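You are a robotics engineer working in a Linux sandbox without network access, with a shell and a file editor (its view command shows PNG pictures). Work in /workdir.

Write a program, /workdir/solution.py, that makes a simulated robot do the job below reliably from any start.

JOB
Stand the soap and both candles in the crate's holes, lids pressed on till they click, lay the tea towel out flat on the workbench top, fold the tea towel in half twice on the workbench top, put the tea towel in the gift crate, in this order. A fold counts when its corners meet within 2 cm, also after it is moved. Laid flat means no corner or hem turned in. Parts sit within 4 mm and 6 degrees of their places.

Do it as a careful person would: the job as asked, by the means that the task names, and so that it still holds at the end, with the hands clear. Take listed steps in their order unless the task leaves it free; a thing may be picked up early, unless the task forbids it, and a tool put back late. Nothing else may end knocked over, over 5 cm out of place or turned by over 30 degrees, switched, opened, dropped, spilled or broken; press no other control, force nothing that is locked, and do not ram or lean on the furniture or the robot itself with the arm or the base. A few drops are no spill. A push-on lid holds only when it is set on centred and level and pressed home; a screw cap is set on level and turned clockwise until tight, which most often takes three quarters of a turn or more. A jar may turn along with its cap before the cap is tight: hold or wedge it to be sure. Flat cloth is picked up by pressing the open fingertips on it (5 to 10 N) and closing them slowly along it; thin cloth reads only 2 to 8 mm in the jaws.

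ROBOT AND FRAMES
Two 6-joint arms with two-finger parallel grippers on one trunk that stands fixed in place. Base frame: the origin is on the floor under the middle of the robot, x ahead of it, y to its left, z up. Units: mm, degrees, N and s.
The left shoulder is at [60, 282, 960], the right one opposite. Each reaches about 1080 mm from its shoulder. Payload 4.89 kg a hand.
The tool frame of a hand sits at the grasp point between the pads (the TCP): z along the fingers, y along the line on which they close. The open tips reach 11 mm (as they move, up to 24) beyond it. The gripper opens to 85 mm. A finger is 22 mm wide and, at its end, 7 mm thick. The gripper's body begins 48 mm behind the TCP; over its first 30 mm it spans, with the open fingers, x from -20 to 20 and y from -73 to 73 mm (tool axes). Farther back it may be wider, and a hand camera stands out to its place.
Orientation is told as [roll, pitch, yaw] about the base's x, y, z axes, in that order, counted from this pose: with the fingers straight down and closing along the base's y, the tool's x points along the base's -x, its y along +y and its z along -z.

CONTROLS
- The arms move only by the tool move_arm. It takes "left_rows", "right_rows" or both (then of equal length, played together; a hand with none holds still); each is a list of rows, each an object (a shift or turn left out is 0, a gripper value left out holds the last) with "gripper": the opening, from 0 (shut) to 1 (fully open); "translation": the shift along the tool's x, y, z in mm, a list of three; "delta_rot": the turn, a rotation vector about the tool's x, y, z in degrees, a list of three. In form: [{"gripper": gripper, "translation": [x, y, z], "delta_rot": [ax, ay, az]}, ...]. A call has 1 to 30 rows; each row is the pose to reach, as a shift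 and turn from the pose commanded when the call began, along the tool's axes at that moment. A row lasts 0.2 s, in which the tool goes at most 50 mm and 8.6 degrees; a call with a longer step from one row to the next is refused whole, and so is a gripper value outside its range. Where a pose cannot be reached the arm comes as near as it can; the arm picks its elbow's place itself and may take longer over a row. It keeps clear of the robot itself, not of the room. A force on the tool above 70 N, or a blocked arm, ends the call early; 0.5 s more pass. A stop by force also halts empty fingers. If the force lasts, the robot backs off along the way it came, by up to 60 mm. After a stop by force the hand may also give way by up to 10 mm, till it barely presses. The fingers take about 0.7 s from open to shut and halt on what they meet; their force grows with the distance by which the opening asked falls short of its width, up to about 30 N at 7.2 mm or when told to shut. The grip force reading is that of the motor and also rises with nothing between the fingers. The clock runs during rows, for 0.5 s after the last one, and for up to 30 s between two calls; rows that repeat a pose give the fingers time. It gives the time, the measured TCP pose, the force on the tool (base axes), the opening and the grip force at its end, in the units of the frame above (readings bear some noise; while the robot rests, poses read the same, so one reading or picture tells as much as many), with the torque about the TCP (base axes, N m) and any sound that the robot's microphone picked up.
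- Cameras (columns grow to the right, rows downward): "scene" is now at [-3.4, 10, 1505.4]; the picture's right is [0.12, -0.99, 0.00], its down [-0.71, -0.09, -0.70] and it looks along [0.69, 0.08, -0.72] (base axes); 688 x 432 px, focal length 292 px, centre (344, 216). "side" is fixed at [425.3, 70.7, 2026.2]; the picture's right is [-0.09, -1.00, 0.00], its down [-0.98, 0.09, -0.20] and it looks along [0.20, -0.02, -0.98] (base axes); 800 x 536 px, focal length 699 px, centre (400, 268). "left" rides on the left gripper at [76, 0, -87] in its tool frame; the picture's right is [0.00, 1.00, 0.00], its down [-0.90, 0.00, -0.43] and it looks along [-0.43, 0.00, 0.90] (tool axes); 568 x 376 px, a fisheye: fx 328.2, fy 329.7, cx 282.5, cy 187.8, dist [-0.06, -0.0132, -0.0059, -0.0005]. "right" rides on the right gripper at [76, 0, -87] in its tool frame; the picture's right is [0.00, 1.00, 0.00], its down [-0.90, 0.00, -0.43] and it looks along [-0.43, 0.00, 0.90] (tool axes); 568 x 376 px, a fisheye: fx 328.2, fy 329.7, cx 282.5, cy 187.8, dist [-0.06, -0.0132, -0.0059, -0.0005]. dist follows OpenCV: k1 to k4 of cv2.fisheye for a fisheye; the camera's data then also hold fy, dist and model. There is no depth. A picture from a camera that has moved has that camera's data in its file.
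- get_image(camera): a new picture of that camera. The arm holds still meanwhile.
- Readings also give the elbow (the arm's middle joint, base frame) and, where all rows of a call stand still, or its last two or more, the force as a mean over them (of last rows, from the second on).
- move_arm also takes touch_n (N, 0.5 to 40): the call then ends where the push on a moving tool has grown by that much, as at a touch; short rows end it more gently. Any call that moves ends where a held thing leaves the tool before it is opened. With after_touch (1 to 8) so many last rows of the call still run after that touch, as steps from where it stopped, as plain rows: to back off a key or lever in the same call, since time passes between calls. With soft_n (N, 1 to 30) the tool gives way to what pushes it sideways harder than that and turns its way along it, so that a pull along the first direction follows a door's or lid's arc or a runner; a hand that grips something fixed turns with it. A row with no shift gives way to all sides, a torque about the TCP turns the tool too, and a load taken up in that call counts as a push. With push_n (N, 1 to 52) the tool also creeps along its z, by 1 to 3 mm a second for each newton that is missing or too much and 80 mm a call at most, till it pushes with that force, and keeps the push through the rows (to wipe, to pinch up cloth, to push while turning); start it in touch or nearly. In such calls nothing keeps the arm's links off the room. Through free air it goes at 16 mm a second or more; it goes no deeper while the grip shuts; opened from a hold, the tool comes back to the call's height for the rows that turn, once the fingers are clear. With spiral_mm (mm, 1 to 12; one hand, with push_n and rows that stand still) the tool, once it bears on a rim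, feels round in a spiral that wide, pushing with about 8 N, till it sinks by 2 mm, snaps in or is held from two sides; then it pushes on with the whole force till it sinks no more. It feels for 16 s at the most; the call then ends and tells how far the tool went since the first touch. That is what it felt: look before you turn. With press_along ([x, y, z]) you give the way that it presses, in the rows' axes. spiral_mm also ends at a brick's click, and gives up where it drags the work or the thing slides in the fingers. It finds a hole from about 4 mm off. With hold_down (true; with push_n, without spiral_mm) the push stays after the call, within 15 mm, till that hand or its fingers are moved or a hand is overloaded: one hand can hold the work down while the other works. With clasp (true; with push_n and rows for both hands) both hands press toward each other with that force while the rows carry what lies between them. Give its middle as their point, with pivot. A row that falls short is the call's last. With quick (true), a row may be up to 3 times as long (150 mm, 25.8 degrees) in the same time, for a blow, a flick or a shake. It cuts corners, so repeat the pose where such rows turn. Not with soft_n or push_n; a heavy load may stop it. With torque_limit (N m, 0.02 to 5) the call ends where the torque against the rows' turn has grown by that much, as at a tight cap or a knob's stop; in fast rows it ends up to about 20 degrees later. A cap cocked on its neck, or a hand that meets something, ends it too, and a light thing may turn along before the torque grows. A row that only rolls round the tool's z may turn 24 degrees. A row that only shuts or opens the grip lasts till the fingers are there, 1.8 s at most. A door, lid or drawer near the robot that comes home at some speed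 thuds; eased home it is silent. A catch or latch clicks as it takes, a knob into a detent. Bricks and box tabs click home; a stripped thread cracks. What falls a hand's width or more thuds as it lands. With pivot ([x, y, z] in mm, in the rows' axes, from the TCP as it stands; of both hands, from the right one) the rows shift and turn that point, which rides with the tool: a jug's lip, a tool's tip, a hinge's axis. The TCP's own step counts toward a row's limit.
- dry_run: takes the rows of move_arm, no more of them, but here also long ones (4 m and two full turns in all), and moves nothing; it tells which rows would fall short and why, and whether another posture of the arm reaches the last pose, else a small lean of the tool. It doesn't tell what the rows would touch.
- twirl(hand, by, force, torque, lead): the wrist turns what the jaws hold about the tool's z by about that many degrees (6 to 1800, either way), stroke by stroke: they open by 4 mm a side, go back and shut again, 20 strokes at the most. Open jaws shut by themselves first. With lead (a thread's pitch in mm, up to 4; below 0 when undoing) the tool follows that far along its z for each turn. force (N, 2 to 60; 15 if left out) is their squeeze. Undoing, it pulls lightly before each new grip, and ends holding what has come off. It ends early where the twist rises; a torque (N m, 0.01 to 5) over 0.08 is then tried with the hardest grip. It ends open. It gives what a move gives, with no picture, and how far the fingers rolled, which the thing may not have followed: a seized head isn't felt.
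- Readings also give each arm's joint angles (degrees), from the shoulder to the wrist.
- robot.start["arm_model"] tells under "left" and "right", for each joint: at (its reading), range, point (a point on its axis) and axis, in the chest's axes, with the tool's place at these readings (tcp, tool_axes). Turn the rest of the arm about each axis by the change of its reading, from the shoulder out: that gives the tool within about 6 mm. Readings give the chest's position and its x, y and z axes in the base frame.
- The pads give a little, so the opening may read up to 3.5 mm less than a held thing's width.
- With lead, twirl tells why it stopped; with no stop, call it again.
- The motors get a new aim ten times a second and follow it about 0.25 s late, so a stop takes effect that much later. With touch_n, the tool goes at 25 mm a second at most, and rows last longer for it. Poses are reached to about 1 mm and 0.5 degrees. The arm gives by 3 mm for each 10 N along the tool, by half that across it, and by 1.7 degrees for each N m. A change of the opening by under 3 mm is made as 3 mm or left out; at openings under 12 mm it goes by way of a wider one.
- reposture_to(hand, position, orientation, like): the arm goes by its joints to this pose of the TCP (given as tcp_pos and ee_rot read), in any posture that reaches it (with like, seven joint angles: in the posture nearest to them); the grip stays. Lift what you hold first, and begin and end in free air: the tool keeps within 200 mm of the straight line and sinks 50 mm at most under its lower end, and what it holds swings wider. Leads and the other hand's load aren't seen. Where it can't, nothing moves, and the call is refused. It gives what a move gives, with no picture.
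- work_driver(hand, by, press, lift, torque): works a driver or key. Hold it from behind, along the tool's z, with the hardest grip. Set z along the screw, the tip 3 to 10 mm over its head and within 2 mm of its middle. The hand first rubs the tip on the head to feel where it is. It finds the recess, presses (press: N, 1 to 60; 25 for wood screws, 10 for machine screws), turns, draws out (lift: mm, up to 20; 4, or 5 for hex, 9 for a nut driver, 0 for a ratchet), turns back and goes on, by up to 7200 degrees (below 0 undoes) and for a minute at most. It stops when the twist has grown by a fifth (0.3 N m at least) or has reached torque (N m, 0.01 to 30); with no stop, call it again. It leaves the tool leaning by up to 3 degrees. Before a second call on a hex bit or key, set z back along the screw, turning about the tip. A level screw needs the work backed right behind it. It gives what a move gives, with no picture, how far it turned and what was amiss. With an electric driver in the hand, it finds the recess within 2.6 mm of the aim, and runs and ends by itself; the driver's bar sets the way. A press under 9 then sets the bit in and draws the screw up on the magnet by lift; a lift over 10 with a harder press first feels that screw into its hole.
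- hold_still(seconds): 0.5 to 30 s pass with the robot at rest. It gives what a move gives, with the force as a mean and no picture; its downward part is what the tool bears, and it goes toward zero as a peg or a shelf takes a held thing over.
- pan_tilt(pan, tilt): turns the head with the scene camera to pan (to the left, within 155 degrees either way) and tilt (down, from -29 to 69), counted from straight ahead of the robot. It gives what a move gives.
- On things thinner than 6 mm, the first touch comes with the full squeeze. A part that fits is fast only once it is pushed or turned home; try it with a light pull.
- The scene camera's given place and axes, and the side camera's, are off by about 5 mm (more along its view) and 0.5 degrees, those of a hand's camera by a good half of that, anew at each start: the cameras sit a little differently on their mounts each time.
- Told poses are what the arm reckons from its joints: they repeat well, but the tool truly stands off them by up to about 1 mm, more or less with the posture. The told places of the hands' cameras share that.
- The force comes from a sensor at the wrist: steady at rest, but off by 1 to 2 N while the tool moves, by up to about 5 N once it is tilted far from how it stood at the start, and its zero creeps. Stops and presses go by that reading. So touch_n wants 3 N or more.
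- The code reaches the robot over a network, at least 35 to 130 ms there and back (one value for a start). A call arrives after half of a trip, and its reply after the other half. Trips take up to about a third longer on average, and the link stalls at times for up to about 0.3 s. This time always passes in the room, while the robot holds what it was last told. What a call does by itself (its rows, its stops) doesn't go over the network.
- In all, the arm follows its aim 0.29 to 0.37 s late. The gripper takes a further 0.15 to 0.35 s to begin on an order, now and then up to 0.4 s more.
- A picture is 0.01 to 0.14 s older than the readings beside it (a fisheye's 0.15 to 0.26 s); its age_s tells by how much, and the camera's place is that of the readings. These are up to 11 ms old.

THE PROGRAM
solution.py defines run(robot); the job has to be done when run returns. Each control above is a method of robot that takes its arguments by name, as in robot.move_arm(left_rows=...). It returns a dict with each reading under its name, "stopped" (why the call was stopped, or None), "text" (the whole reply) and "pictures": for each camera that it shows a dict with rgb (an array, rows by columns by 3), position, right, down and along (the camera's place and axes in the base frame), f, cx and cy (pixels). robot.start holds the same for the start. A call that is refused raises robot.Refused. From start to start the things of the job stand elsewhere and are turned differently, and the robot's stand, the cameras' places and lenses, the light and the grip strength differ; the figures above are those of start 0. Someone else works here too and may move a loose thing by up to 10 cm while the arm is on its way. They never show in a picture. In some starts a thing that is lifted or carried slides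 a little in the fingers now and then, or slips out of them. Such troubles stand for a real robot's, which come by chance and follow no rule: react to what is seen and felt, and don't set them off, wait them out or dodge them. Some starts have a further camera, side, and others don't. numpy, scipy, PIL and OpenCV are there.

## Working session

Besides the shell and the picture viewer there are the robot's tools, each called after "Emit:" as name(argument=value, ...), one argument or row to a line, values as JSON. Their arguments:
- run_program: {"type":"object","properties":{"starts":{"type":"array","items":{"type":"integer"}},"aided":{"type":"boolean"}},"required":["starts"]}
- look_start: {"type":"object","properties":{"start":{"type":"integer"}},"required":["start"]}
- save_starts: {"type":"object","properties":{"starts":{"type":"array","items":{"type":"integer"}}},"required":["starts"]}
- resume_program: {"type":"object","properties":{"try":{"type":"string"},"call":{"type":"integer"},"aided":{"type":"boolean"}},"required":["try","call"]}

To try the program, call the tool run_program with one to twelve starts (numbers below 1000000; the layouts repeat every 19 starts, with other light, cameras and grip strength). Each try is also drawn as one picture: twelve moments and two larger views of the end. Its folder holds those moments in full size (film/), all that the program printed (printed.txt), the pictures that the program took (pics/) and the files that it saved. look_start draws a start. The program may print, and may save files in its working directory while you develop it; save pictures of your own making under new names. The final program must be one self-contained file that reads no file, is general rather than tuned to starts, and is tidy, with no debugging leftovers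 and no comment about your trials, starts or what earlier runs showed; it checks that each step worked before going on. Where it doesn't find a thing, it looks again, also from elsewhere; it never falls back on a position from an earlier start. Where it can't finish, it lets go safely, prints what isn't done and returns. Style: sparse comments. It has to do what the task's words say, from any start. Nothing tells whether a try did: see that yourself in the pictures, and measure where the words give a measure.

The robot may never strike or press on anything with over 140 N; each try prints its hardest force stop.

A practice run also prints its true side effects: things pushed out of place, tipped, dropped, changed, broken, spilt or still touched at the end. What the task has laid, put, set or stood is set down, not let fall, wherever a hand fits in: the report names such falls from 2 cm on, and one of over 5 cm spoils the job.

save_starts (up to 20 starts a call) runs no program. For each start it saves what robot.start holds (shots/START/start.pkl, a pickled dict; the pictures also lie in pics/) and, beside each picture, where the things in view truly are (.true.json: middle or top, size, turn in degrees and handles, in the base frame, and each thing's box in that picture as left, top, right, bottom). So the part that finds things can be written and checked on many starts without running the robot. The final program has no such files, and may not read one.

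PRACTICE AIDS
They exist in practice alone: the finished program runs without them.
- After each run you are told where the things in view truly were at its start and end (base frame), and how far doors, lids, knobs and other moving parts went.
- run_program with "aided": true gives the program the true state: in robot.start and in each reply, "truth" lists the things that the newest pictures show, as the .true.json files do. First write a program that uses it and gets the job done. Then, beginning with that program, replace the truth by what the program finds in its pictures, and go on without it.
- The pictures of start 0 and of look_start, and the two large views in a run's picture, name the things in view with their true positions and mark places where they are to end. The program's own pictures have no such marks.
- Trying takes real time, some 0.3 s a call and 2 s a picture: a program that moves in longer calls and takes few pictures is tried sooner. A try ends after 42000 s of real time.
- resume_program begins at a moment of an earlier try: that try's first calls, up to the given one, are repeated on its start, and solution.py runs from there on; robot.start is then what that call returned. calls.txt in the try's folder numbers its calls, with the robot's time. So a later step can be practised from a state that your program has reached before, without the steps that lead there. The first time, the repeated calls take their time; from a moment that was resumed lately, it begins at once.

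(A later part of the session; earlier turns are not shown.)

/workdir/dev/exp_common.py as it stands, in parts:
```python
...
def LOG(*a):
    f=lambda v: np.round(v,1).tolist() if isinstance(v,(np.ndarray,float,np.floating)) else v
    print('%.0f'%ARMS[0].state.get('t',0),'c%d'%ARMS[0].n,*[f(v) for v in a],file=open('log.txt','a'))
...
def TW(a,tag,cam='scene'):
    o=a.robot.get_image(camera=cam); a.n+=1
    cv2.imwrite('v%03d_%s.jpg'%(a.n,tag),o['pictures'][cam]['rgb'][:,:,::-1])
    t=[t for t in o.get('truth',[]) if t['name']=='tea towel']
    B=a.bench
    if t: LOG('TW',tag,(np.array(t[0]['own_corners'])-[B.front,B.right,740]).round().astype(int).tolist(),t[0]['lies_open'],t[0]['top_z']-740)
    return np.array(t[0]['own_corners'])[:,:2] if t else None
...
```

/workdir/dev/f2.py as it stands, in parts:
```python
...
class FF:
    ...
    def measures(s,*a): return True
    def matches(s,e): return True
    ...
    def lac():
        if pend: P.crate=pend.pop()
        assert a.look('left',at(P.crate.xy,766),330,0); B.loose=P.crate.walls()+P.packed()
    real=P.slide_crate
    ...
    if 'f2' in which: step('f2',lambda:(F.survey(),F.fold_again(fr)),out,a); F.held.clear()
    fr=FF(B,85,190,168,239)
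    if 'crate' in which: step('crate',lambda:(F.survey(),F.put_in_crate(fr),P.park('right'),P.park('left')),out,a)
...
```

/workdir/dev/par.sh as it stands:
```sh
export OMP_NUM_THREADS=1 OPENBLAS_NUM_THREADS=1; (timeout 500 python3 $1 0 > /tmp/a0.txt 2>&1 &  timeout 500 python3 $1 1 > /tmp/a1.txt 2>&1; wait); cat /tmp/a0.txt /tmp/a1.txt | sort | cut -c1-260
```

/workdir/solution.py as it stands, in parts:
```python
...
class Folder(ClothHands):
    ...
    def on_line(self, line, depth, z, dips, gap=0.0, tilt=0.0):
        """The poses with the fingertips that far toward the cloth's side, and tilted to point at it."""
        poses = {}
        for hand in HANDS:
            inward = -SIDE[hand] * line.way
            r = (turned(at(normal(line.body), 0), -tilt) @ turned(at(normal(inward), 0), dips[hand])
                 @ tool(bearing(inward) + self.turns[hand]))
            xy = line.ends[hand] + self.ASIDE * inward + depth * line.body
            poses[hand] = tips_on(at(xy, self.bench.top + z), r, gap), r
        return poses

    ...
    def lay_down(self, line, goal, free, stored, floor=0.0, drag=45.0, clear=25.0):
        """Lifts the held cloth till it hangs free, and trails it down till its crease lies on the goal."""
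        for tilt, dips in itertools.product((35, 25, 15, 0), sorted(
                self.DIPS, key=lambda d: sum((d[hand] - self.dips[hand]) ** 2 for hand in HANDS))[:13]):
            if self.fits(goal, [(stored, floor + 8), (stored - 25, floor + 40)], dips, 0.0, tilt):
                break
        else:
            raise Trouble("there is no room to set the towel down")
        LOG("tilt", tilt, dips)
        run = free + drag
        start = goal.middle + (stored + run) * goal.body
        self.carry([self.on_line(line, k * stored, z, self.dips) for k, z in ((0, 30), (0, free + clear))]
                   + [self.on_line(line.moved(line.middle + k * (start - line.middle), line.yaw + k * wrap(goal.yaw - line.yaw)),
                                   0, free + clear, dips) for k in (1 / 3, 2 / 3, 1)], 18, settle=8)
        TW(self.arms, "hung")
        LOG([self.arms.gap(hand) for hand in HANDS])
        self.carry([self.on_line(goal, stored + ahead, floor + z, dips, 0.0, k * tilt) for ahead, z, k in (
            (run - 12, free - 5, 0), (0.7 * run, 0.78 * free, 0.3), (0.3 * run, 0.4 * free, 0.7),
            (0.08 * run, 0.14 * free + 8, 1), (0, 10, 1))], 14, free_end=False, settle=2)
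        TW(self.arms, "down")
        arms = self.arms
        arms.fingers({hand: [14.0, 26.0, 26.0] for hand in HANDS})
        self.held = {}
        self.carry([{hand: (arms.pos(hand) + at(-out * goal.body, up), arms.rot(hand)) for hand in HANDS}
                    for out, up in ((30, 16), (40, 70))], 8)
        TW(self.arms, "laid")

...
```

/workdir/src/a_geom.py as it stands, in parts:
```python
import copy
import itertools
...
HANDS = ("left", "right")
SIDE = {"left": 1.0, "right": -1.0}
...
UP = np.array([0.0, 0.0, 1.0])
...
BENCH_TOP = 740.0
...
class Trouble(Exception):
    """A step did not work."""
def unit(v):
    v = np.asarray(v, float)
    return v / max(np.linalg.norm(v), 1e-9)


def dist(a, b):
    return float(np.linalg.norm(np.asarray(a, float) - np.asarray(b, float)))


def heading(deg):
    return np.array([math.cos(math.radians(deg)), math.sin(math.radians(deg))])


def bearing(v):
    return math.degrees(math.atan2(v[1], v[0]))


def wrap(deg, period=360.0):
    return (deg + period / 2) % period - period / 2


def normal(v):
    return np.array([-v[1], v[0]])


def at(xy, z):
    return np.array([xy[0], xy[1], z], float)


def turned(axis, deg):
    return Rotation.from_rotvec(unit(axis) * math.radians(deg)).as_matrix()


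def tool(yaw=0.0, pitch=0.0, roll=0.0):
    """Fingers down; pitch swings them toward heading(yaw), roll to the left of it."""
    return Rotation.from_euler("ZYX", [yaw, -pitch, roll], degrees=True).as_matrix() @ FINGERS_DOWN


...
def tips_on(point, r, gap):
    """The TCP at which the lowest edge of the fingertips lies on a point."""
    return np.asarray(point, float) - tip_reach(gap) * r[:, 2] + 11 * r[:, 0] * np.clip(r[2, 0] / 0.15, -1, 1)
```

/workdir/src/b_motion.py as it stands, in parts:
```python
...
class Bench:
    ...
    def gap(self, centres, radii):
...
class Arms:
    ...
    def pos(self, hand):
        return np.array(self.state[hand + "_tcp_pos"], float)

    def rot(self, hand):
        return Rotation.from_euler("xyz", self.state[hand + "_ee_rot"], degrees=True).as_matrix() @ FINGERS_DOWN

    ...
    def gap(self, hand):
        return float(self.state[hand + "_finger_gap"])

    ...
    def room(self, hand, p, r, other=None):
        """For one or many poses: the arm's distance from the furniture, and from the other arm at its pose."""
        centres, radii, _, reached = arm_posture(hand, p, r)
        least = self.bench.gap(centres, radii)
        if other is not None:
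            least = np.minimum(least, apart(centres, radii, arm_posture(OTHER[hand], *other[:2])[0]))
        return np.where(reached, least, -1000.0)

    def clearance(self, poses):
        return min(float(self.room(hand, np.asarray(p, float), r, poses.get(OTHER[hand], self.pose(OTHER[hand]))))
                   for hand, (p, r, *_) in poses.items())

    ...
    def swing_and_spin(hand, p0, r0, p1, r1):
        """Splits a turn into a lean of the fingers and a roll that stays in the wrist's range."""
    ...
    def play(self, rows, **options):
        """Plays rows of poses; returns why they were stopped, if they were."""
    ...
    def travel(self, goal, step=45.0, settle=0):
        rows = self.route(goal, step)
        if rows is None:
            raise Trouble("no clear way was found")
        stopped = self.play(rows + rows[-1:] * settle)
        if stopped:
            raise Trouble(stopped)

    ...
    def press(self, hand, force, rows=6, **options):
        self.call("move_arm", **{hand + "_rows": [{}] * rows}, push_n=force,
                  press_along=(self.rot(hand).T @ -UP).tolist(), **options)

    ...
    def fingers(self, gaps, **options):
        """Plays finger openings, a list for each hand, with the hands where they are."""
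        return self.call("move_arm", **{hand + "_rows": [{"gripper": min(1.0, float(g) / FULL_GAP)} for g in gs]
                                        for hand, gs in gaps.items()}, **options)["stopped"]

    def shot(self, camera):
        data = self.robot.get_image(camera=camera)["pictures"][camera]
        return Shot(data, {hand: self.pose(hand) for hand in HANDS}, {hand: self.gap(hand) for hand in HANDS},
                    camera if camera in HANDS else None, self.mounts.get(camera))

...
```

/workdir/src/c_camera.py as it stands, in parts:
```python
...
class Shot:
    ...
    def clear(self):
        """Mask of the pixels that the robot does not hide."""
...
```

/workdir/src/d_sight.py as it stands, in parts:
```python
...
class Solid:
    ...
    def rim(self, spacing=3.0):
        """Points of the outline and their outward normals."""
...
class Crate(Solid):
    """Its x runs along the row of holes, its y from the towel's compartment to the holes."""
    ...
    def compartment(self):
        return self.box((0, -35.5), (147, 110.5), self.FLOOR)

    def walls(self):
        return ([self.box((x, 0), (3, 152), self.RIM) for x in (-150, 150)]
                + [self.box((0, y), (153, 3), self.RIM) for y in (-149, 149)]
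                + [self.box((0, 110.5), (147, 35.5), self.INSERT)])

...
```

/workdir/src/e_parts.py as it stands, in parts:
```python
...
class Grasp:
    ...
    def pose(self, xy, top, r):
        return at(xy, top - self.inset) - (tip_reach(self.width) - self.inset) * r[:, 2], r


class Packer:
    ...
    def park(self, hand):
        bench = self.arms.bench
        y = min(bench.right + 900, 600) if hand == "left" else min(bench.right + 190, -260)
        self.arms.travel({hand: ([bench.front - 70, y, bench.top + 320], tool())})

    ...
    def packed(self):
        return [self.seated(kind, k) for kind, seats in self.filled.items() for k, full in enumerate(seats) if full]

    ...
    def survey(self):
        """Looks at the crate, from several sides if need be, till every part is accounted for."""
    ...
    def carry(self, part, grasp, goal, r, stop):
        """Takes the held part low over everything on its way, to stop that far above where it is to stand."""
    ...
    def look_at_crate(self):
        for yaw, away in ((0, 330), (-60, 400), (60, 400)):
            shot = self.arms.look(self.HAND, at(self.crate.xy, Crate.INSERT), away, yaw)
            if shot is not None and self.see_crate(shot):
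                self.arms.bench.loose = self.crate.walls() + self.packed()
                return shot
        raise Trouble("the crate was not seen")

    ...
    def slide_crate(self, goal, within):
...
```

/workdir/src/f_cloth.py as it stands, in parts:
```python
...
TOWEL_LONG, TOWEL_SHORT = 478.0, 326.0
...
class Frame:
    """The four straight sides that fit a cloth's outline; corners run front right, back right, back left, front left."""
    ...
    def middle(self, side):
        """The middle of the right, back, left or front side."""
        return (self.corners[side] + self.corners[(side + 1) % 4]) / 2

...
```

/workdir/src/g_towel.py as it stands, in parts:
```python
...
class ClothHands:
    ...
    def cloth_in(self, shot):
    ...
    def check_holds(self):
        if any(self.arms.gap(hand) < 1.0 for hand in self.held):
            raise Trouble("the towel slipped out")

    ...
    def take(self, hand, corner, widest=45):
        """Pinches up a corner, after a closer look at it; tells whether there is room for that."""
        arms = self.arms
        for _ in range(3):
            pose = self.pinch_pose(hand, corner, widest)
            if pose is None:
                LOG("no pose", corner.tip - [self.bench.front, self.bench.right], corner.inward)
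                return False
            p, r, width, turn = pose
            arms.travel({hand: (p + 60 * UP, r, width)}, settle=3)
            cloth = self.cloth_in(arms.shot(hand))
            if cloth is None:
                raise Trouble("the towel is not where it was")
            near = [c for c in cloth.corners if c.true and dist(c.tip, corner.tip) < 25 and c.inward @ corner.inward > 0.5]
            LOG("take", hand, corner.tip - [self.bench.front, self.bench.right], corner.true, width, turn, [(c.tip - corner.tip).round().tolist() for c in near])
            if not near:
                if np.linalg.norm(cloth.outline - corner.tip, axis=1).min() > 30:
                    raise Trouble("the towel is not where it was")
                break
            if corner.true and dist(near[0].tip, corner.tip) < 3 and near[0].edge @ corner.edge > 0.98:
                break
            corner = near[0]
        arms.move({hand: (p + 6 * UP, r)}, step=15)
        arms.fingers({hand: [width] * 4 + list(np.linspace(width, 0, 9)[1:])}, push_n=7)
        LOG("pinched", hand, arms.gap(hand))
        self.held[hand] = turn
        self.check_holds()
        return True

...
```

```bash
cd /workdir && cat > src/h_fold.py <<'E'
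# ---------------------------------------------------------------- folding the towel

class Line:
    """A line across the cloth, its ends named by the hands that take them; the cloth trails toward body."""

    def __init__(self, right, left, side=1):
        self.ends = {"right": np.asarray(right, float), "left": np.asarray(left, float)}
        self.middle, self.length = (self.ends["right"] + self.ends["left"]) / 2, dist(right, left)
        self.way, self.side = unit(self.ends["left"] - self.ends["right"]), side
        self.body, self.yaw = -side * normal(self.way), bearing(self.way)

    def moved(self, middle, yaw):
        half = self.length / 2 * heading(yaw)
        return Line(np.asarray(middle) - half, np.asarray(middle) + half, self.side)


@dataclasses.dataclass
class Drape:
    """How the cloth is pinched at a line, and how it hangs and is trailed down."""
    width: float
    free: float
    depth: float = 3.0
    shift: float = 0.0
    tilt: float = 0.0
    aside: float = 20.0
    stored: float = 24.0
    floor: float = 0.0
    drag: float = 45.0
    clear: float = 25.0


FIRST_FOLD = Drape(width=48, free=TOWEL_LONG / 2 - 24)
SECOND_FOLD = Drape(width=80, free=TOWEL_SHORT / 2 - 24)
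INTO_CRATE = Drape(width=62, free=112, depth=21, shift=31, tilt=7, aside=26, floor=6, drag=10, clear=90)


class Move:
    """Both hands on the ends of a line, each pinch closing across it, from there to a goal."""

    def __init__(self, drape, line, goal, dips, turns):
        self.drape, self.line, self.goal, self.dips, self.turns = drape, line, goal, dips, turns
        self.descent = None

    def poses(self, line, depth, z, tilt=0.0, gap=0.0, dips=None):
        """The poses with the fingertips that far toward the cloth's side, and tilted to point at it."""
        poses = {}
        for hand, dip, turn in zip(HANDS, dips or self.dips, self.turns):
            inward = -SIDE[hand] * line.way
            r = (turned(at(normal(line.body), 0), -tilt) @ turned(at(normal(inward), 0), dip)
                 @ tool(bearing(inward) + turn))
            xy = line.ends[hand] + self.drape.aside * inward + depth * line.body
            poses[hand] = tips_on(at(xy, BENCH_TOP + z), r, gap), r
        return poses

    def pinching(self, z, shift=0.0):
        return self.poses(self.line, self.drape.depth + shift, z, self.drape.tilt, self.drape.width)

    def trailing(self, first_tilt, last_tilt, dips):
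        """From hanging free down to the crease on the goal."""
        d = self.drape
        run = d.free + d.drag
        return [self.poses(self.goal, d.stored + ahead, d.floor + z, first_tilt + k * (last_tilt - first_tilt), 0.0, dips)
                for ahead, z, k in ((run, d.free + d.clear - d.floor, 0), (run - 12, d.free - 5, 0), (0.7 * run, 0.78 * d.free, 0.3),
                                    (0.3 * run, 0.4 * d.free, 0.7), (0.08 * run, 0.14 * d.free + 8, 1), (0, 10, 1))]

    def plan(self, arms):
        """Finds the descent with the most tilt at its end; gives that tilt, or None if the arms have no room."""
        def fit(steps):
            return all(arms.clearance(step) > 10 for step in steps)

        low, end = self.pinching(-2), self.poses(self.goal, 0, 0)
        if (not fit([low, self.pinching(60), self.pinching(-2, 30)])
                or any(abs(arms.swing_and_spin(hand, *low[hand], *end[hand])[1]) > 150 for hand in HANDS)):
            return None
        near = [(self.dips[0] + a, self.dips[1] + b) for a, b in ((0, 0), (10, 0), (0, 10), (-10, 0), (0, -10))]
        for last, dips in itertools.product((35, 25, 15, 0), near):
            if fit([self.poses(self.goal, depth, self.drape.floor + z, last, 0.0, dips) for depth, z in ((24, 8), (0, 40))]):
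                for first in (0, 12, 24, 36):
                    self.descent = self.trailing(first, last, dips)
                    if fit(self.descent):
                        self.info = first, last, dips
                        return last
        return None


class Folder(ClothHands):
    """Folds the towel by hanging it from a line through its middle and laying it down doubled."""

    DIPS = sorted(itertools.product(range(-30, 31, 10), repeat=2), key=lambda dips: math.hypot(*dips))

    def choose(self, drape, ways):
        """Of several lines with their goals, the move with the hands most nearly upright: its cost, and the move."""
        best = (np.inf, None)
        for dips, (k, (line, goal)) in itertools.product(self.DIPS, enumerate(ways)):
            for turns in itertools.product((0, 180), repeat=2):
                cost, move = 2 * k + math.hypot(*dips), Move(drape, line, goal, dips, turns)
                tilt = move.plan(self.arms) if cost < best[0] else None
                if tilt is not None:
                    best = min(best, (cost + (35 - tilt) * (0.3 if drape.floor else 1.2), move), key=lambda option: option[0])
        return best

    def take_line(self, cloth, move):
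        """Pinches the line's ends, the left one first."""
        arms, drape = self.arms, move.drape
        LOG("line", round(move.line.yaw), move.turns, move.dips, move.info)
        arms.travel({hand: (p, r, drape.width) for hand, (p, r) in move.pinching(60).items()}, settle=3)
        if not any(seen and seen.matches(cloth) for seen in (self.cloth_in(arms.shot(hand)) for hand in HANDS)):
            raise Trouble("the towel is not where it was")
        arms.move(move.pinching(16), step=15)
        for hand in HANDS:
            arms.press(hand, 10, 5)
            p, r = arms.pose(hand)
            rows = [{hand: (p + k * drape.shift * at(move.line.body, 0), r, (1 - k) * drape.width)} for k in np.arange(1, 13) / 12]
            arms.play(rows + rows[-1:] * 2, push_n=10, press_along=(r.T @ -UP).tolist())
            self.held[hand] = 0
            TW(arms, "pinch", "right")
        LOG("pinched", {hand: arms.gap(hand) for hand in HANDS}, [(arms.pos(h) - move.pinching(0)[h][0]).round().tolist() for h in HANDS])
        self.check_holds()

    def lay_down(self, move):
        """Lifts the held cloth till it hangs free, and trails it down till its crease lies on the goal."""
        arms, drape = self.arms, move.drape
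        self.carry([move.poses(move.line, drape.depth + drape.shift, z) for z in (30, drape.free + drape.clear)]
                   + move.descent[:1], 18, settle=8)
        TW(arms, "hung")
        LOG([arms.gap(hand) for hand in HANDS])
        self.carry(move.descent[1:], 14, free_end=False, settle=2)
        TW(arms, "down")
        arms.fingers({hand: [14.0, 26.0, 26.0] for hand in HANDS})
        self.held.clear()
        self.carry([{hand: (arms.pos(hand) + at(-out * move.goal.body, up + 2 * drape.floor), arms.rot(hand)) for hand in HANDS}
                    for out, up in ((30, 16), (40, 70))], 8)

    def shift(self, frame, drape, ways):
        move = self.choose(drape, ways)[1]
        if move is None:
            raise Trouble("there is no room to move the towel")
        for hand in HANDS:
            self.packer.park(hand)
        self.take_line(frame.cloth, move)
        self.lay_down(move)

    def fold_once(self, frame):
        lines = {0: Line(frame.middle(3), frame.middle(1)), 180: Line(frame.middle(1), frame.middle(3), -1)}
        self.shift(frame, FIRST_FOLD, [(line, line.moved([self.bench.front + 178, self.bench.right + y], yaw))
                                       for y in (500, 460, 420) for yaw, line in lines.items()])
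        frame = Frame(self.survey(460))
        if not frame.measures(TOWEL_SHORT, TOWEL_LONG / 2, 16, 20):
            raise Trouble("the corners of the first fold do not meet")
        return frame

    def fold_again(self, frame):
        line = Line(frame.middle(0), frame.middle(2))
        self.shift(frame, SECOND_FOLD, [(line, line.moved([self.bench.front + 80, self.bench.right + 330], 90))])
        frame = Frame(self.survey(400))
        if not frame.measures(TOWEL_SHORT / 2, TOWEL_LONG / 2, 22, 28):
            raise Trouble("the corners of the second fold do not meet")
        return frame

    def way_into(self, line, crate):
        """The towel's line with its goal in a crate, which is taken to stand there from now on."""
        self.packer.crate, room = crate, crate.compartment()
        self.bench.loose = crate.walls() + self.packer.packed()
        yaw = line.yaw + wrap(room.yaw - line.yaw, 180)
        return [(line, line.moved(room.xy + 70 * heading(yaw + 90), yaw))]

    def put_in_crate(self, frame):
        """Takes the folded towel by its second crease, which holds all layers, and lays it in the compartment."""
        packer, line = self.packer, Line(frame.corners[0], frame.corners[3])
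        crate = packer.crate
        spare = crate.rim()[0][:, 1].min() - frame.corners[:, 1].max() - 50
        spots = (Crate(crate.xy - [0, by], crate.yaw) for by in (0, 50, 100, 150) if by < spare)
        spot = next((spot for spot in spots if self.choose(INTO_CRATE, self.way_into(line, spot))[0] < 16), crate)
        LOG("bring", spot.xy - crate.xy)
        packer.crate = crate
        packer.park("right")
        packer.slide_crate(spot, 20)
        self.shift(frame, INTO_CRATE, self.way_into(line, packer.crate))
        packer.park("right")
        TW(self.arms, "packed", packer.look_at_crate().hand)


E
sed -i 's/^import copy$/import copy\nimport dataclasses/' src/a_geom.py
sed -i 's/^    info=.*/    info=[v for v in logs if v[0] in("line","bring")]/; s/fr=FF(B,85,190,168,239)/fr=FF(B,85,210,168,239)/; s/B.loose=P.crate.walls()+P.packed()$/B.loose=P.crate.walls()+P.packed()/' dev/f2.py
sed -i "s/assert a.look('left',at(P.crate.xy,766),330,0); B.loose=P.crate.walls()+P.packed()/assert a.look('left',at(P.crate.xy,766),330,0); B.loose=P.crate.walls()+P.packed(); return type('S',(),{'hand':'left'})/" dev/f2.py
STEPS=f1,f2,crate bash dev/par.sh dev/f2.py
```

```text
 0 568 -530 room 18(0s) f1 21(4s) f2 30(1s) crate 18(3s) home 18(0s) [(line,180,(0,180),(-10,10),(24,35,(-10,20))),(line,90,(0,0),(0,0),(24,35,(0,0))),(bring,array([0.,0.])),(line,90,(0,0),(0,0),(36,0,(0,-10)))]
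 1 518 -380 room 18(1s) f1 21(4s) f2 16(1s) crate 12(6s) home 18(1s) [(line,0,(180,0),(10,-10),(24,35,(20,-10))),(line,90,(0,0),(0,0),(0,35,(0,0))),(bring,array([0.,-50.])),(line,90,(0,0),(0,0),(36,35,(0,0)))]
 2 418 -580 room 17(1s) f1 23(5s) f2 26(1s) crate 12(1s) home 17(1s) [(line,180,(0,180),(-10,10),(24,35,(-10,20))),(line,90,(0,0),(0,0),(0,35,(0,10))),(bring,array([0.,0.])),(line,90,(0,0),(0,0),(12,35,(0,0)))]
 3 468 -480 room 31(0s) f1 15(5s) f2 28(1s) crate 12(1s) home 31(0s) [(line,0,(180,0),(10,0),(36,35,(20,0))),(line,90,(0,0),(0,0),(0,35,(0,0))),(bring,array([0.,0.])),(line,90,(0,0),(0,0),(12,35,(0,0)))]
 4 518 -480 room 83(0s) f1 23(4s) f2 28(1s) crate 20(3s) home 21(0s) [(line,180,(0,180),(-10,10),(24,35,(-10,20))),(line,90,(0,0),(0,0),(0,35,(0,0))),(bring,array([0.,0.])),(line,90,(0,0),(0,0),(36,0,(0,-10)))]
 5 518 -480 room 33(1s) f1 23(4s) f2 28(1s) crate 12(1s) home 33(1s) [(line,180,(0,180),(-10,10),(24,35,(-10,20))),(line,90,(0,0),(0,0),(0,35,(0,0))),(bring,array([0.,0.])),(line,90,(0,0),(0,0),(24,35,(0,0)))]
 6 418 -430 room 18(0s) f1 24(8s) f2 18(1s) crate 16(3s) home 18(0s) [(line,0,(180,0),(10,-10),(24,35,(20,-10))),(line,90,(0,0),(0,0),(0,35,(0,0))),(bring,array([0.,0.])),(line,90,(0,0),(0,0),(36,0,(0,0)))]
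 7 418 -530 room 18(0s) f1 18(4s) f2 28(1s) crate 18(3s) home 18(0s) [(line,0,(180,0),(10,0),(24,35,(20,0))),(line,90,(0,0),(0,0),(0,35,(0,0))),(bring,array([0.,0.])),(line,90,(0,0),(0,0),(24,0,(0,0)))]
 8 518 -480 room 17(0s) f1 23(4s) f2 28(1s) crate 18(3s) home 17(0s) [(line,180,(0,180),(-10,10),(24,35,(-10,20))),(line,90,(0,0),(0,0),(0,35,(0,0))),(bring,array([0.,0.])),(line,90,(0,0),(0,0),(36,0,(0,-10)))]
 9 468 -480 room 18(1s) f1 15(5s) f2 28(1s) crate 12(1s) home 18(1s) [(line,0,(180,0),(10,0),(36,35,(20,0))),(line,90,(0,0),(0,0),(0,35,(0,0))),(bring,array([0.,0.])),(line,90,(0,0),(0,0),(12,35,(0,0)))]
10 418 -480 room 84(0s) f1 17(7s) f2 28(1s) crate 21(2s) home 31(0s) [(line,0,(180,0),(10,0),(24,35,(20,0))),(line,90,(0,0),(0,0),(0,35,(0,0))),(bring,array([0.,0.])),(line,90,(0,0),(0,0),(12,25,(0,0)))]
11 468 -380 room 18(0s) f1 16(8s) f2 16(1s) crate 16(5s) home 18(0s) [(line,0,(180,0),(10,-10),(24,35,(20,-10))),(line,90,(0,0),(0,0),(0,35,(0,0))),(bring,array([0.,-50.])),(line,90,(0,0),(0,0),(36,0,(0,-10)))]
12 418 -480 room 18(0s) f1 17(7s) f2 28(1s) crate 18(3s) home 18(0s) [(line,0,(180,0),(10,0),(24,35,(20,0))),(line,90,(0,0),(0,0),(0,35,(0,0))),(bring,array([0.,0.])),(line,90,(0,0),(0,0),(24,0,(0,0)))]
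13 418 -380 room 18(0s) f1 22(8s) f2 24(1s) crate 12(2s) home 18(0s) [(line,0,(180,0),(10,-10),(24,35,(20,-10))),(line,90,(0,0),(0,0),(12,35,(0,0))),(bring,array([0.,0.])),(line,90,(0,0),(0,0),(24,35,(0,0)))]
14 418 -430 room 18(0s) f1 24(8s) f2 18(1s) crate 16(3s) home 18(0s) [(line,0,(180,0),(10,-10),(24,35,(20,-10))),(line,90,(0,0),(0,0),(0,35,(0,0))),(bring,array([0.,0.])),(line,90,(0,0),(0,0),(36,0,(0,0)))]
15 468 -480 room 18(1s) f1 15(5s) f2 28(1s) crate 12(1s) home 18(1s) [(line,0,(180,0),(10,0),(36,35,(20,0))),(line,90,(0,0),(0,0),(0,35,(0,0))),(bring,array([0.,0.])),(line,90,(0,0),(0,0),(12,35,(0,0)))]
16 568 -480 room 83(0s) f1 21(4s) f2 30(1s) crate 12(1s) home 31(0s) [(line,180,(0,180),(-10,10),(24,35,(-10,20))),(line,90,(0,0),(0,0),(12,35,(0,0))),(bring,array([0.,0.])),(line,90,(0,0),(0,0),(36,35,(0,0)))]
17 468 -530 room 18(0s) f1 23(5s) f2 28(1s) crate 12(1s) home 18(0s) [(line,180,(0,180),(-10,10),(24,35,(-10,20))),(line,90,(0,0),(0,0),(0,35,(0,0))),(bring,array([0.,0.])),(line,90,(0,0),(0,0),(12,35,(0,0)))]
18 418 -530 room 52(1s) f1 18(4s) f2 28(1s) crate 21(2s) home 52(1s) [(line,0,(180,0),(10,0),(24,35,(20,0))),(line,90,(0,0),(0,0),(0,35,(0,0))),(bring,array([0.,0.])),(line,90,(0,0),(0,0),(0,25,(0,0)))]
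```

```bash
cd /workdir && ls && wc -l src/* && cat dev/full.sh && cat dev/exp_common* && cat dev/lg.sh
```

```text
__pycache__
dev
pics
runs
shots
solution.py
src
start0
viz
   84 src/a_geom.py
  310 src/b_motion.py
  165 src/c_camera.py
  263 src/d_sight.py
  379 src/e_parts.py
  220 src/f_cloth.py
  362 src/g_towel.py
  182 src/h_fold.py
   54 src/z_main.py
 2019 total
#!/bin/bash
# full build with logging: full.sh [extra.py]
cd /workdir; cat $(ls src/[a-z]_*.py) dev/exp_common.py > solution.py
echo 'Arms=XArms; run=guarded(run)' >> solution.py; [ -n "$1" ] && cat $1 >> solution.py; python3 -m py_compile solution.py; date
import time
ARMS=[]
def LOG(*a):
    f=lambda v: np.round(v,1).tolist() if isinstance(v,(np.ndarray,float,np.floating)) else v
    print('%.0f'%ARMS[0].state.get('t',0),'c%d'%ARMS[0].n,*[f(v) for v in a],file=open('log.txt','a'))
_init=Trouble.__init__
def _logged(self,*a): _init(self,*a); LOG('TROUBLE',*a)
Trouble.__init__=_logged
class XArms(Arms):
    dt=0;n=0
    def __init__(self,robot): super().__init__(robot); ARMS.append(self)
    def call(self,name,**kw):
        t=time.time(); o=super().call(name,**kw); self.dt=time.time()-t
        self.n=getattr(self,'n',0)+1
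        return o
    def shot(self,camera):
        sh=super().shot(camera)
        self.n+=1; self.k=self.n
        import pickle
        pickle.dump((sh,getattr(self,'bench',None)),open('shot%03d.pkl'%self.k,'wb')) if 0 else pickle.dump(dict(sh=dict(sh.__dict__),bench=self.bench and (self.bench.front,self.bench.right)),open('shot%03d.pkl'%self.k,'wb'))
        return sh
    def show(s,tag,hs=HANDS):
        o=s.state
        print(tag,'t',o.get('t'),'real %.0f'%s.dt,('STOP '+o['stopped'][:70]) if o.get('stopped') else '',*[(h[0],o[h+'_tcp_pos'],o[h+'_wrist_force'],o[h+'_finger_gap']) for h in hs],flush=True)
    def tw(s,cam='scene',tag=''):
        o=s.robot.get_image(camera=cam)
        t=[t for t in o['truth'] if t['name']=='tea towel']
        if t: print('   towel',tag,str(t[0]['own_corners']).replace('.0',''),t[0]['lies_open'],t[0]['top_z'],flush=True)
        return np.array(t[0]['own_corners']) if t else None
def setup(robot):
    a=XArms(robot)
    T=robot.start.get('truth') or []
    if not any(t['name']=='workbench top' for t in T): T=robot.get_image(camera='scene')['truth']
    b=[t for t in T if t['name']=='workbench top'][0]
    a.bench=Bench(b['top'][0]-229.5,b['top'][1]-590,740.0)
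    a.truth=T
    return a
def lean_for(a,hand,p,yaws,pitches=(0,10,-10,20,-20,30,-30,40,-40,50),margin=15,alone=True):
    for pt in pitches:
        for y in yaws:
            if a.clearance({hand:(p,tool(y,pt))},alone)>margin: return y,pt
    raise Trouble('no lean %s %s %s'%(hand,p,yaws))
def tcp_for(xy,z,R,gap):
    """TCP so that the tips' lowest edge is at xy,z"""
    x=R[:,0]; e=-11*x*np.clip(x[2]/0.15,-1,1)
    return at(xy,z)-tip_reach(gap)*R[:,2]-e
def pinch(a,hand,xy,R,g=55,push=7,pics=True,n=8):
    p=tcp_for(xy,743,R,g)
    a.move({hand:(p+[0,0,60],R,g)})
    if pics: a.tw(hand)
    a.move({hand:(p,R,g)},step=20)
    a.fingers({hand:[g]*3+list(np.linspace(g,0,n+1)[1:])},push_n=push); a.show('pinched',[hand])
    if pics: a.tw(hand)
CAM_AT=np.array([76.0,0,-87]); CAM_AX=np.array([-0.4307,0,0.9025])
def look_pose(target,d,yaw,pitch):
    R=tool(yaw,pitch); return np.asarray(target,float)-R@(CAM_AT+d*CAM_AX),R
def thing(T,name): return [t for t in T if t['name']==name and 'centre' in t]
def TW(a,tag,cam='scene'):
    o=a.robot.get_image(camera=cam); a.n+=1
    cv2.imwrite('v%03d_%s.jpg'%(a.n,tag),o['pictures'][cam]['rgb'][:,:,::-1])
    t=[t for t in o.get('truth',[]) if t['name']=='tea towel']
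    B=a.bench
    if t: LOG('TW',tag,(np.array(t[0]['own_corners'])-[B.front,B.right,740]).round().astype(int).tolist(),t[0]['lies_open'],t[0]['top_z']-740)
    return np.array(t[0]['own_corners'])[:,:2] if t else None
def keep(a,P,**kw):
    import pickle
    return dict(bench=(float(a.bench.front),float(a.bench.right)),crate=np.round([*P.crate.xy,P.crate.yaw],1).tolist(),mounts={h:m.round(2).tolist() for h,m in a.mounts.items()},**kw)
def guarded(f):
    def run(robot):
        try: f(robot)
        except Exception as e:
            import traceback
            LOG('CRASH',repr(e)[:200],' '.join('%s:%d'%(q.name,q.lineno) for q in traceback.extract_tb(e.__traceback__)))
    return run
def restore(robot,st,n=0):
    a=XArms(robot); a.n=n; a.bench=Bench(*st['bench'],740.0); a.mounts={h:np.array(m) for h,m in st['mounts'].items()}
    P=Packer(a); P.crate=Crate(st['crate'][:2],st['crate'][2]); a.bench.loose=P.crate.walls()
    return a,P
for d in "$@"; do echo == $d; grep -v "STATE\| room \| slid" runs/$d/log.txt | sed 's/\.0\b//g; s/, /,/g' | cut -c1-${W:-150} | tail -n ${N:-60}; done
```

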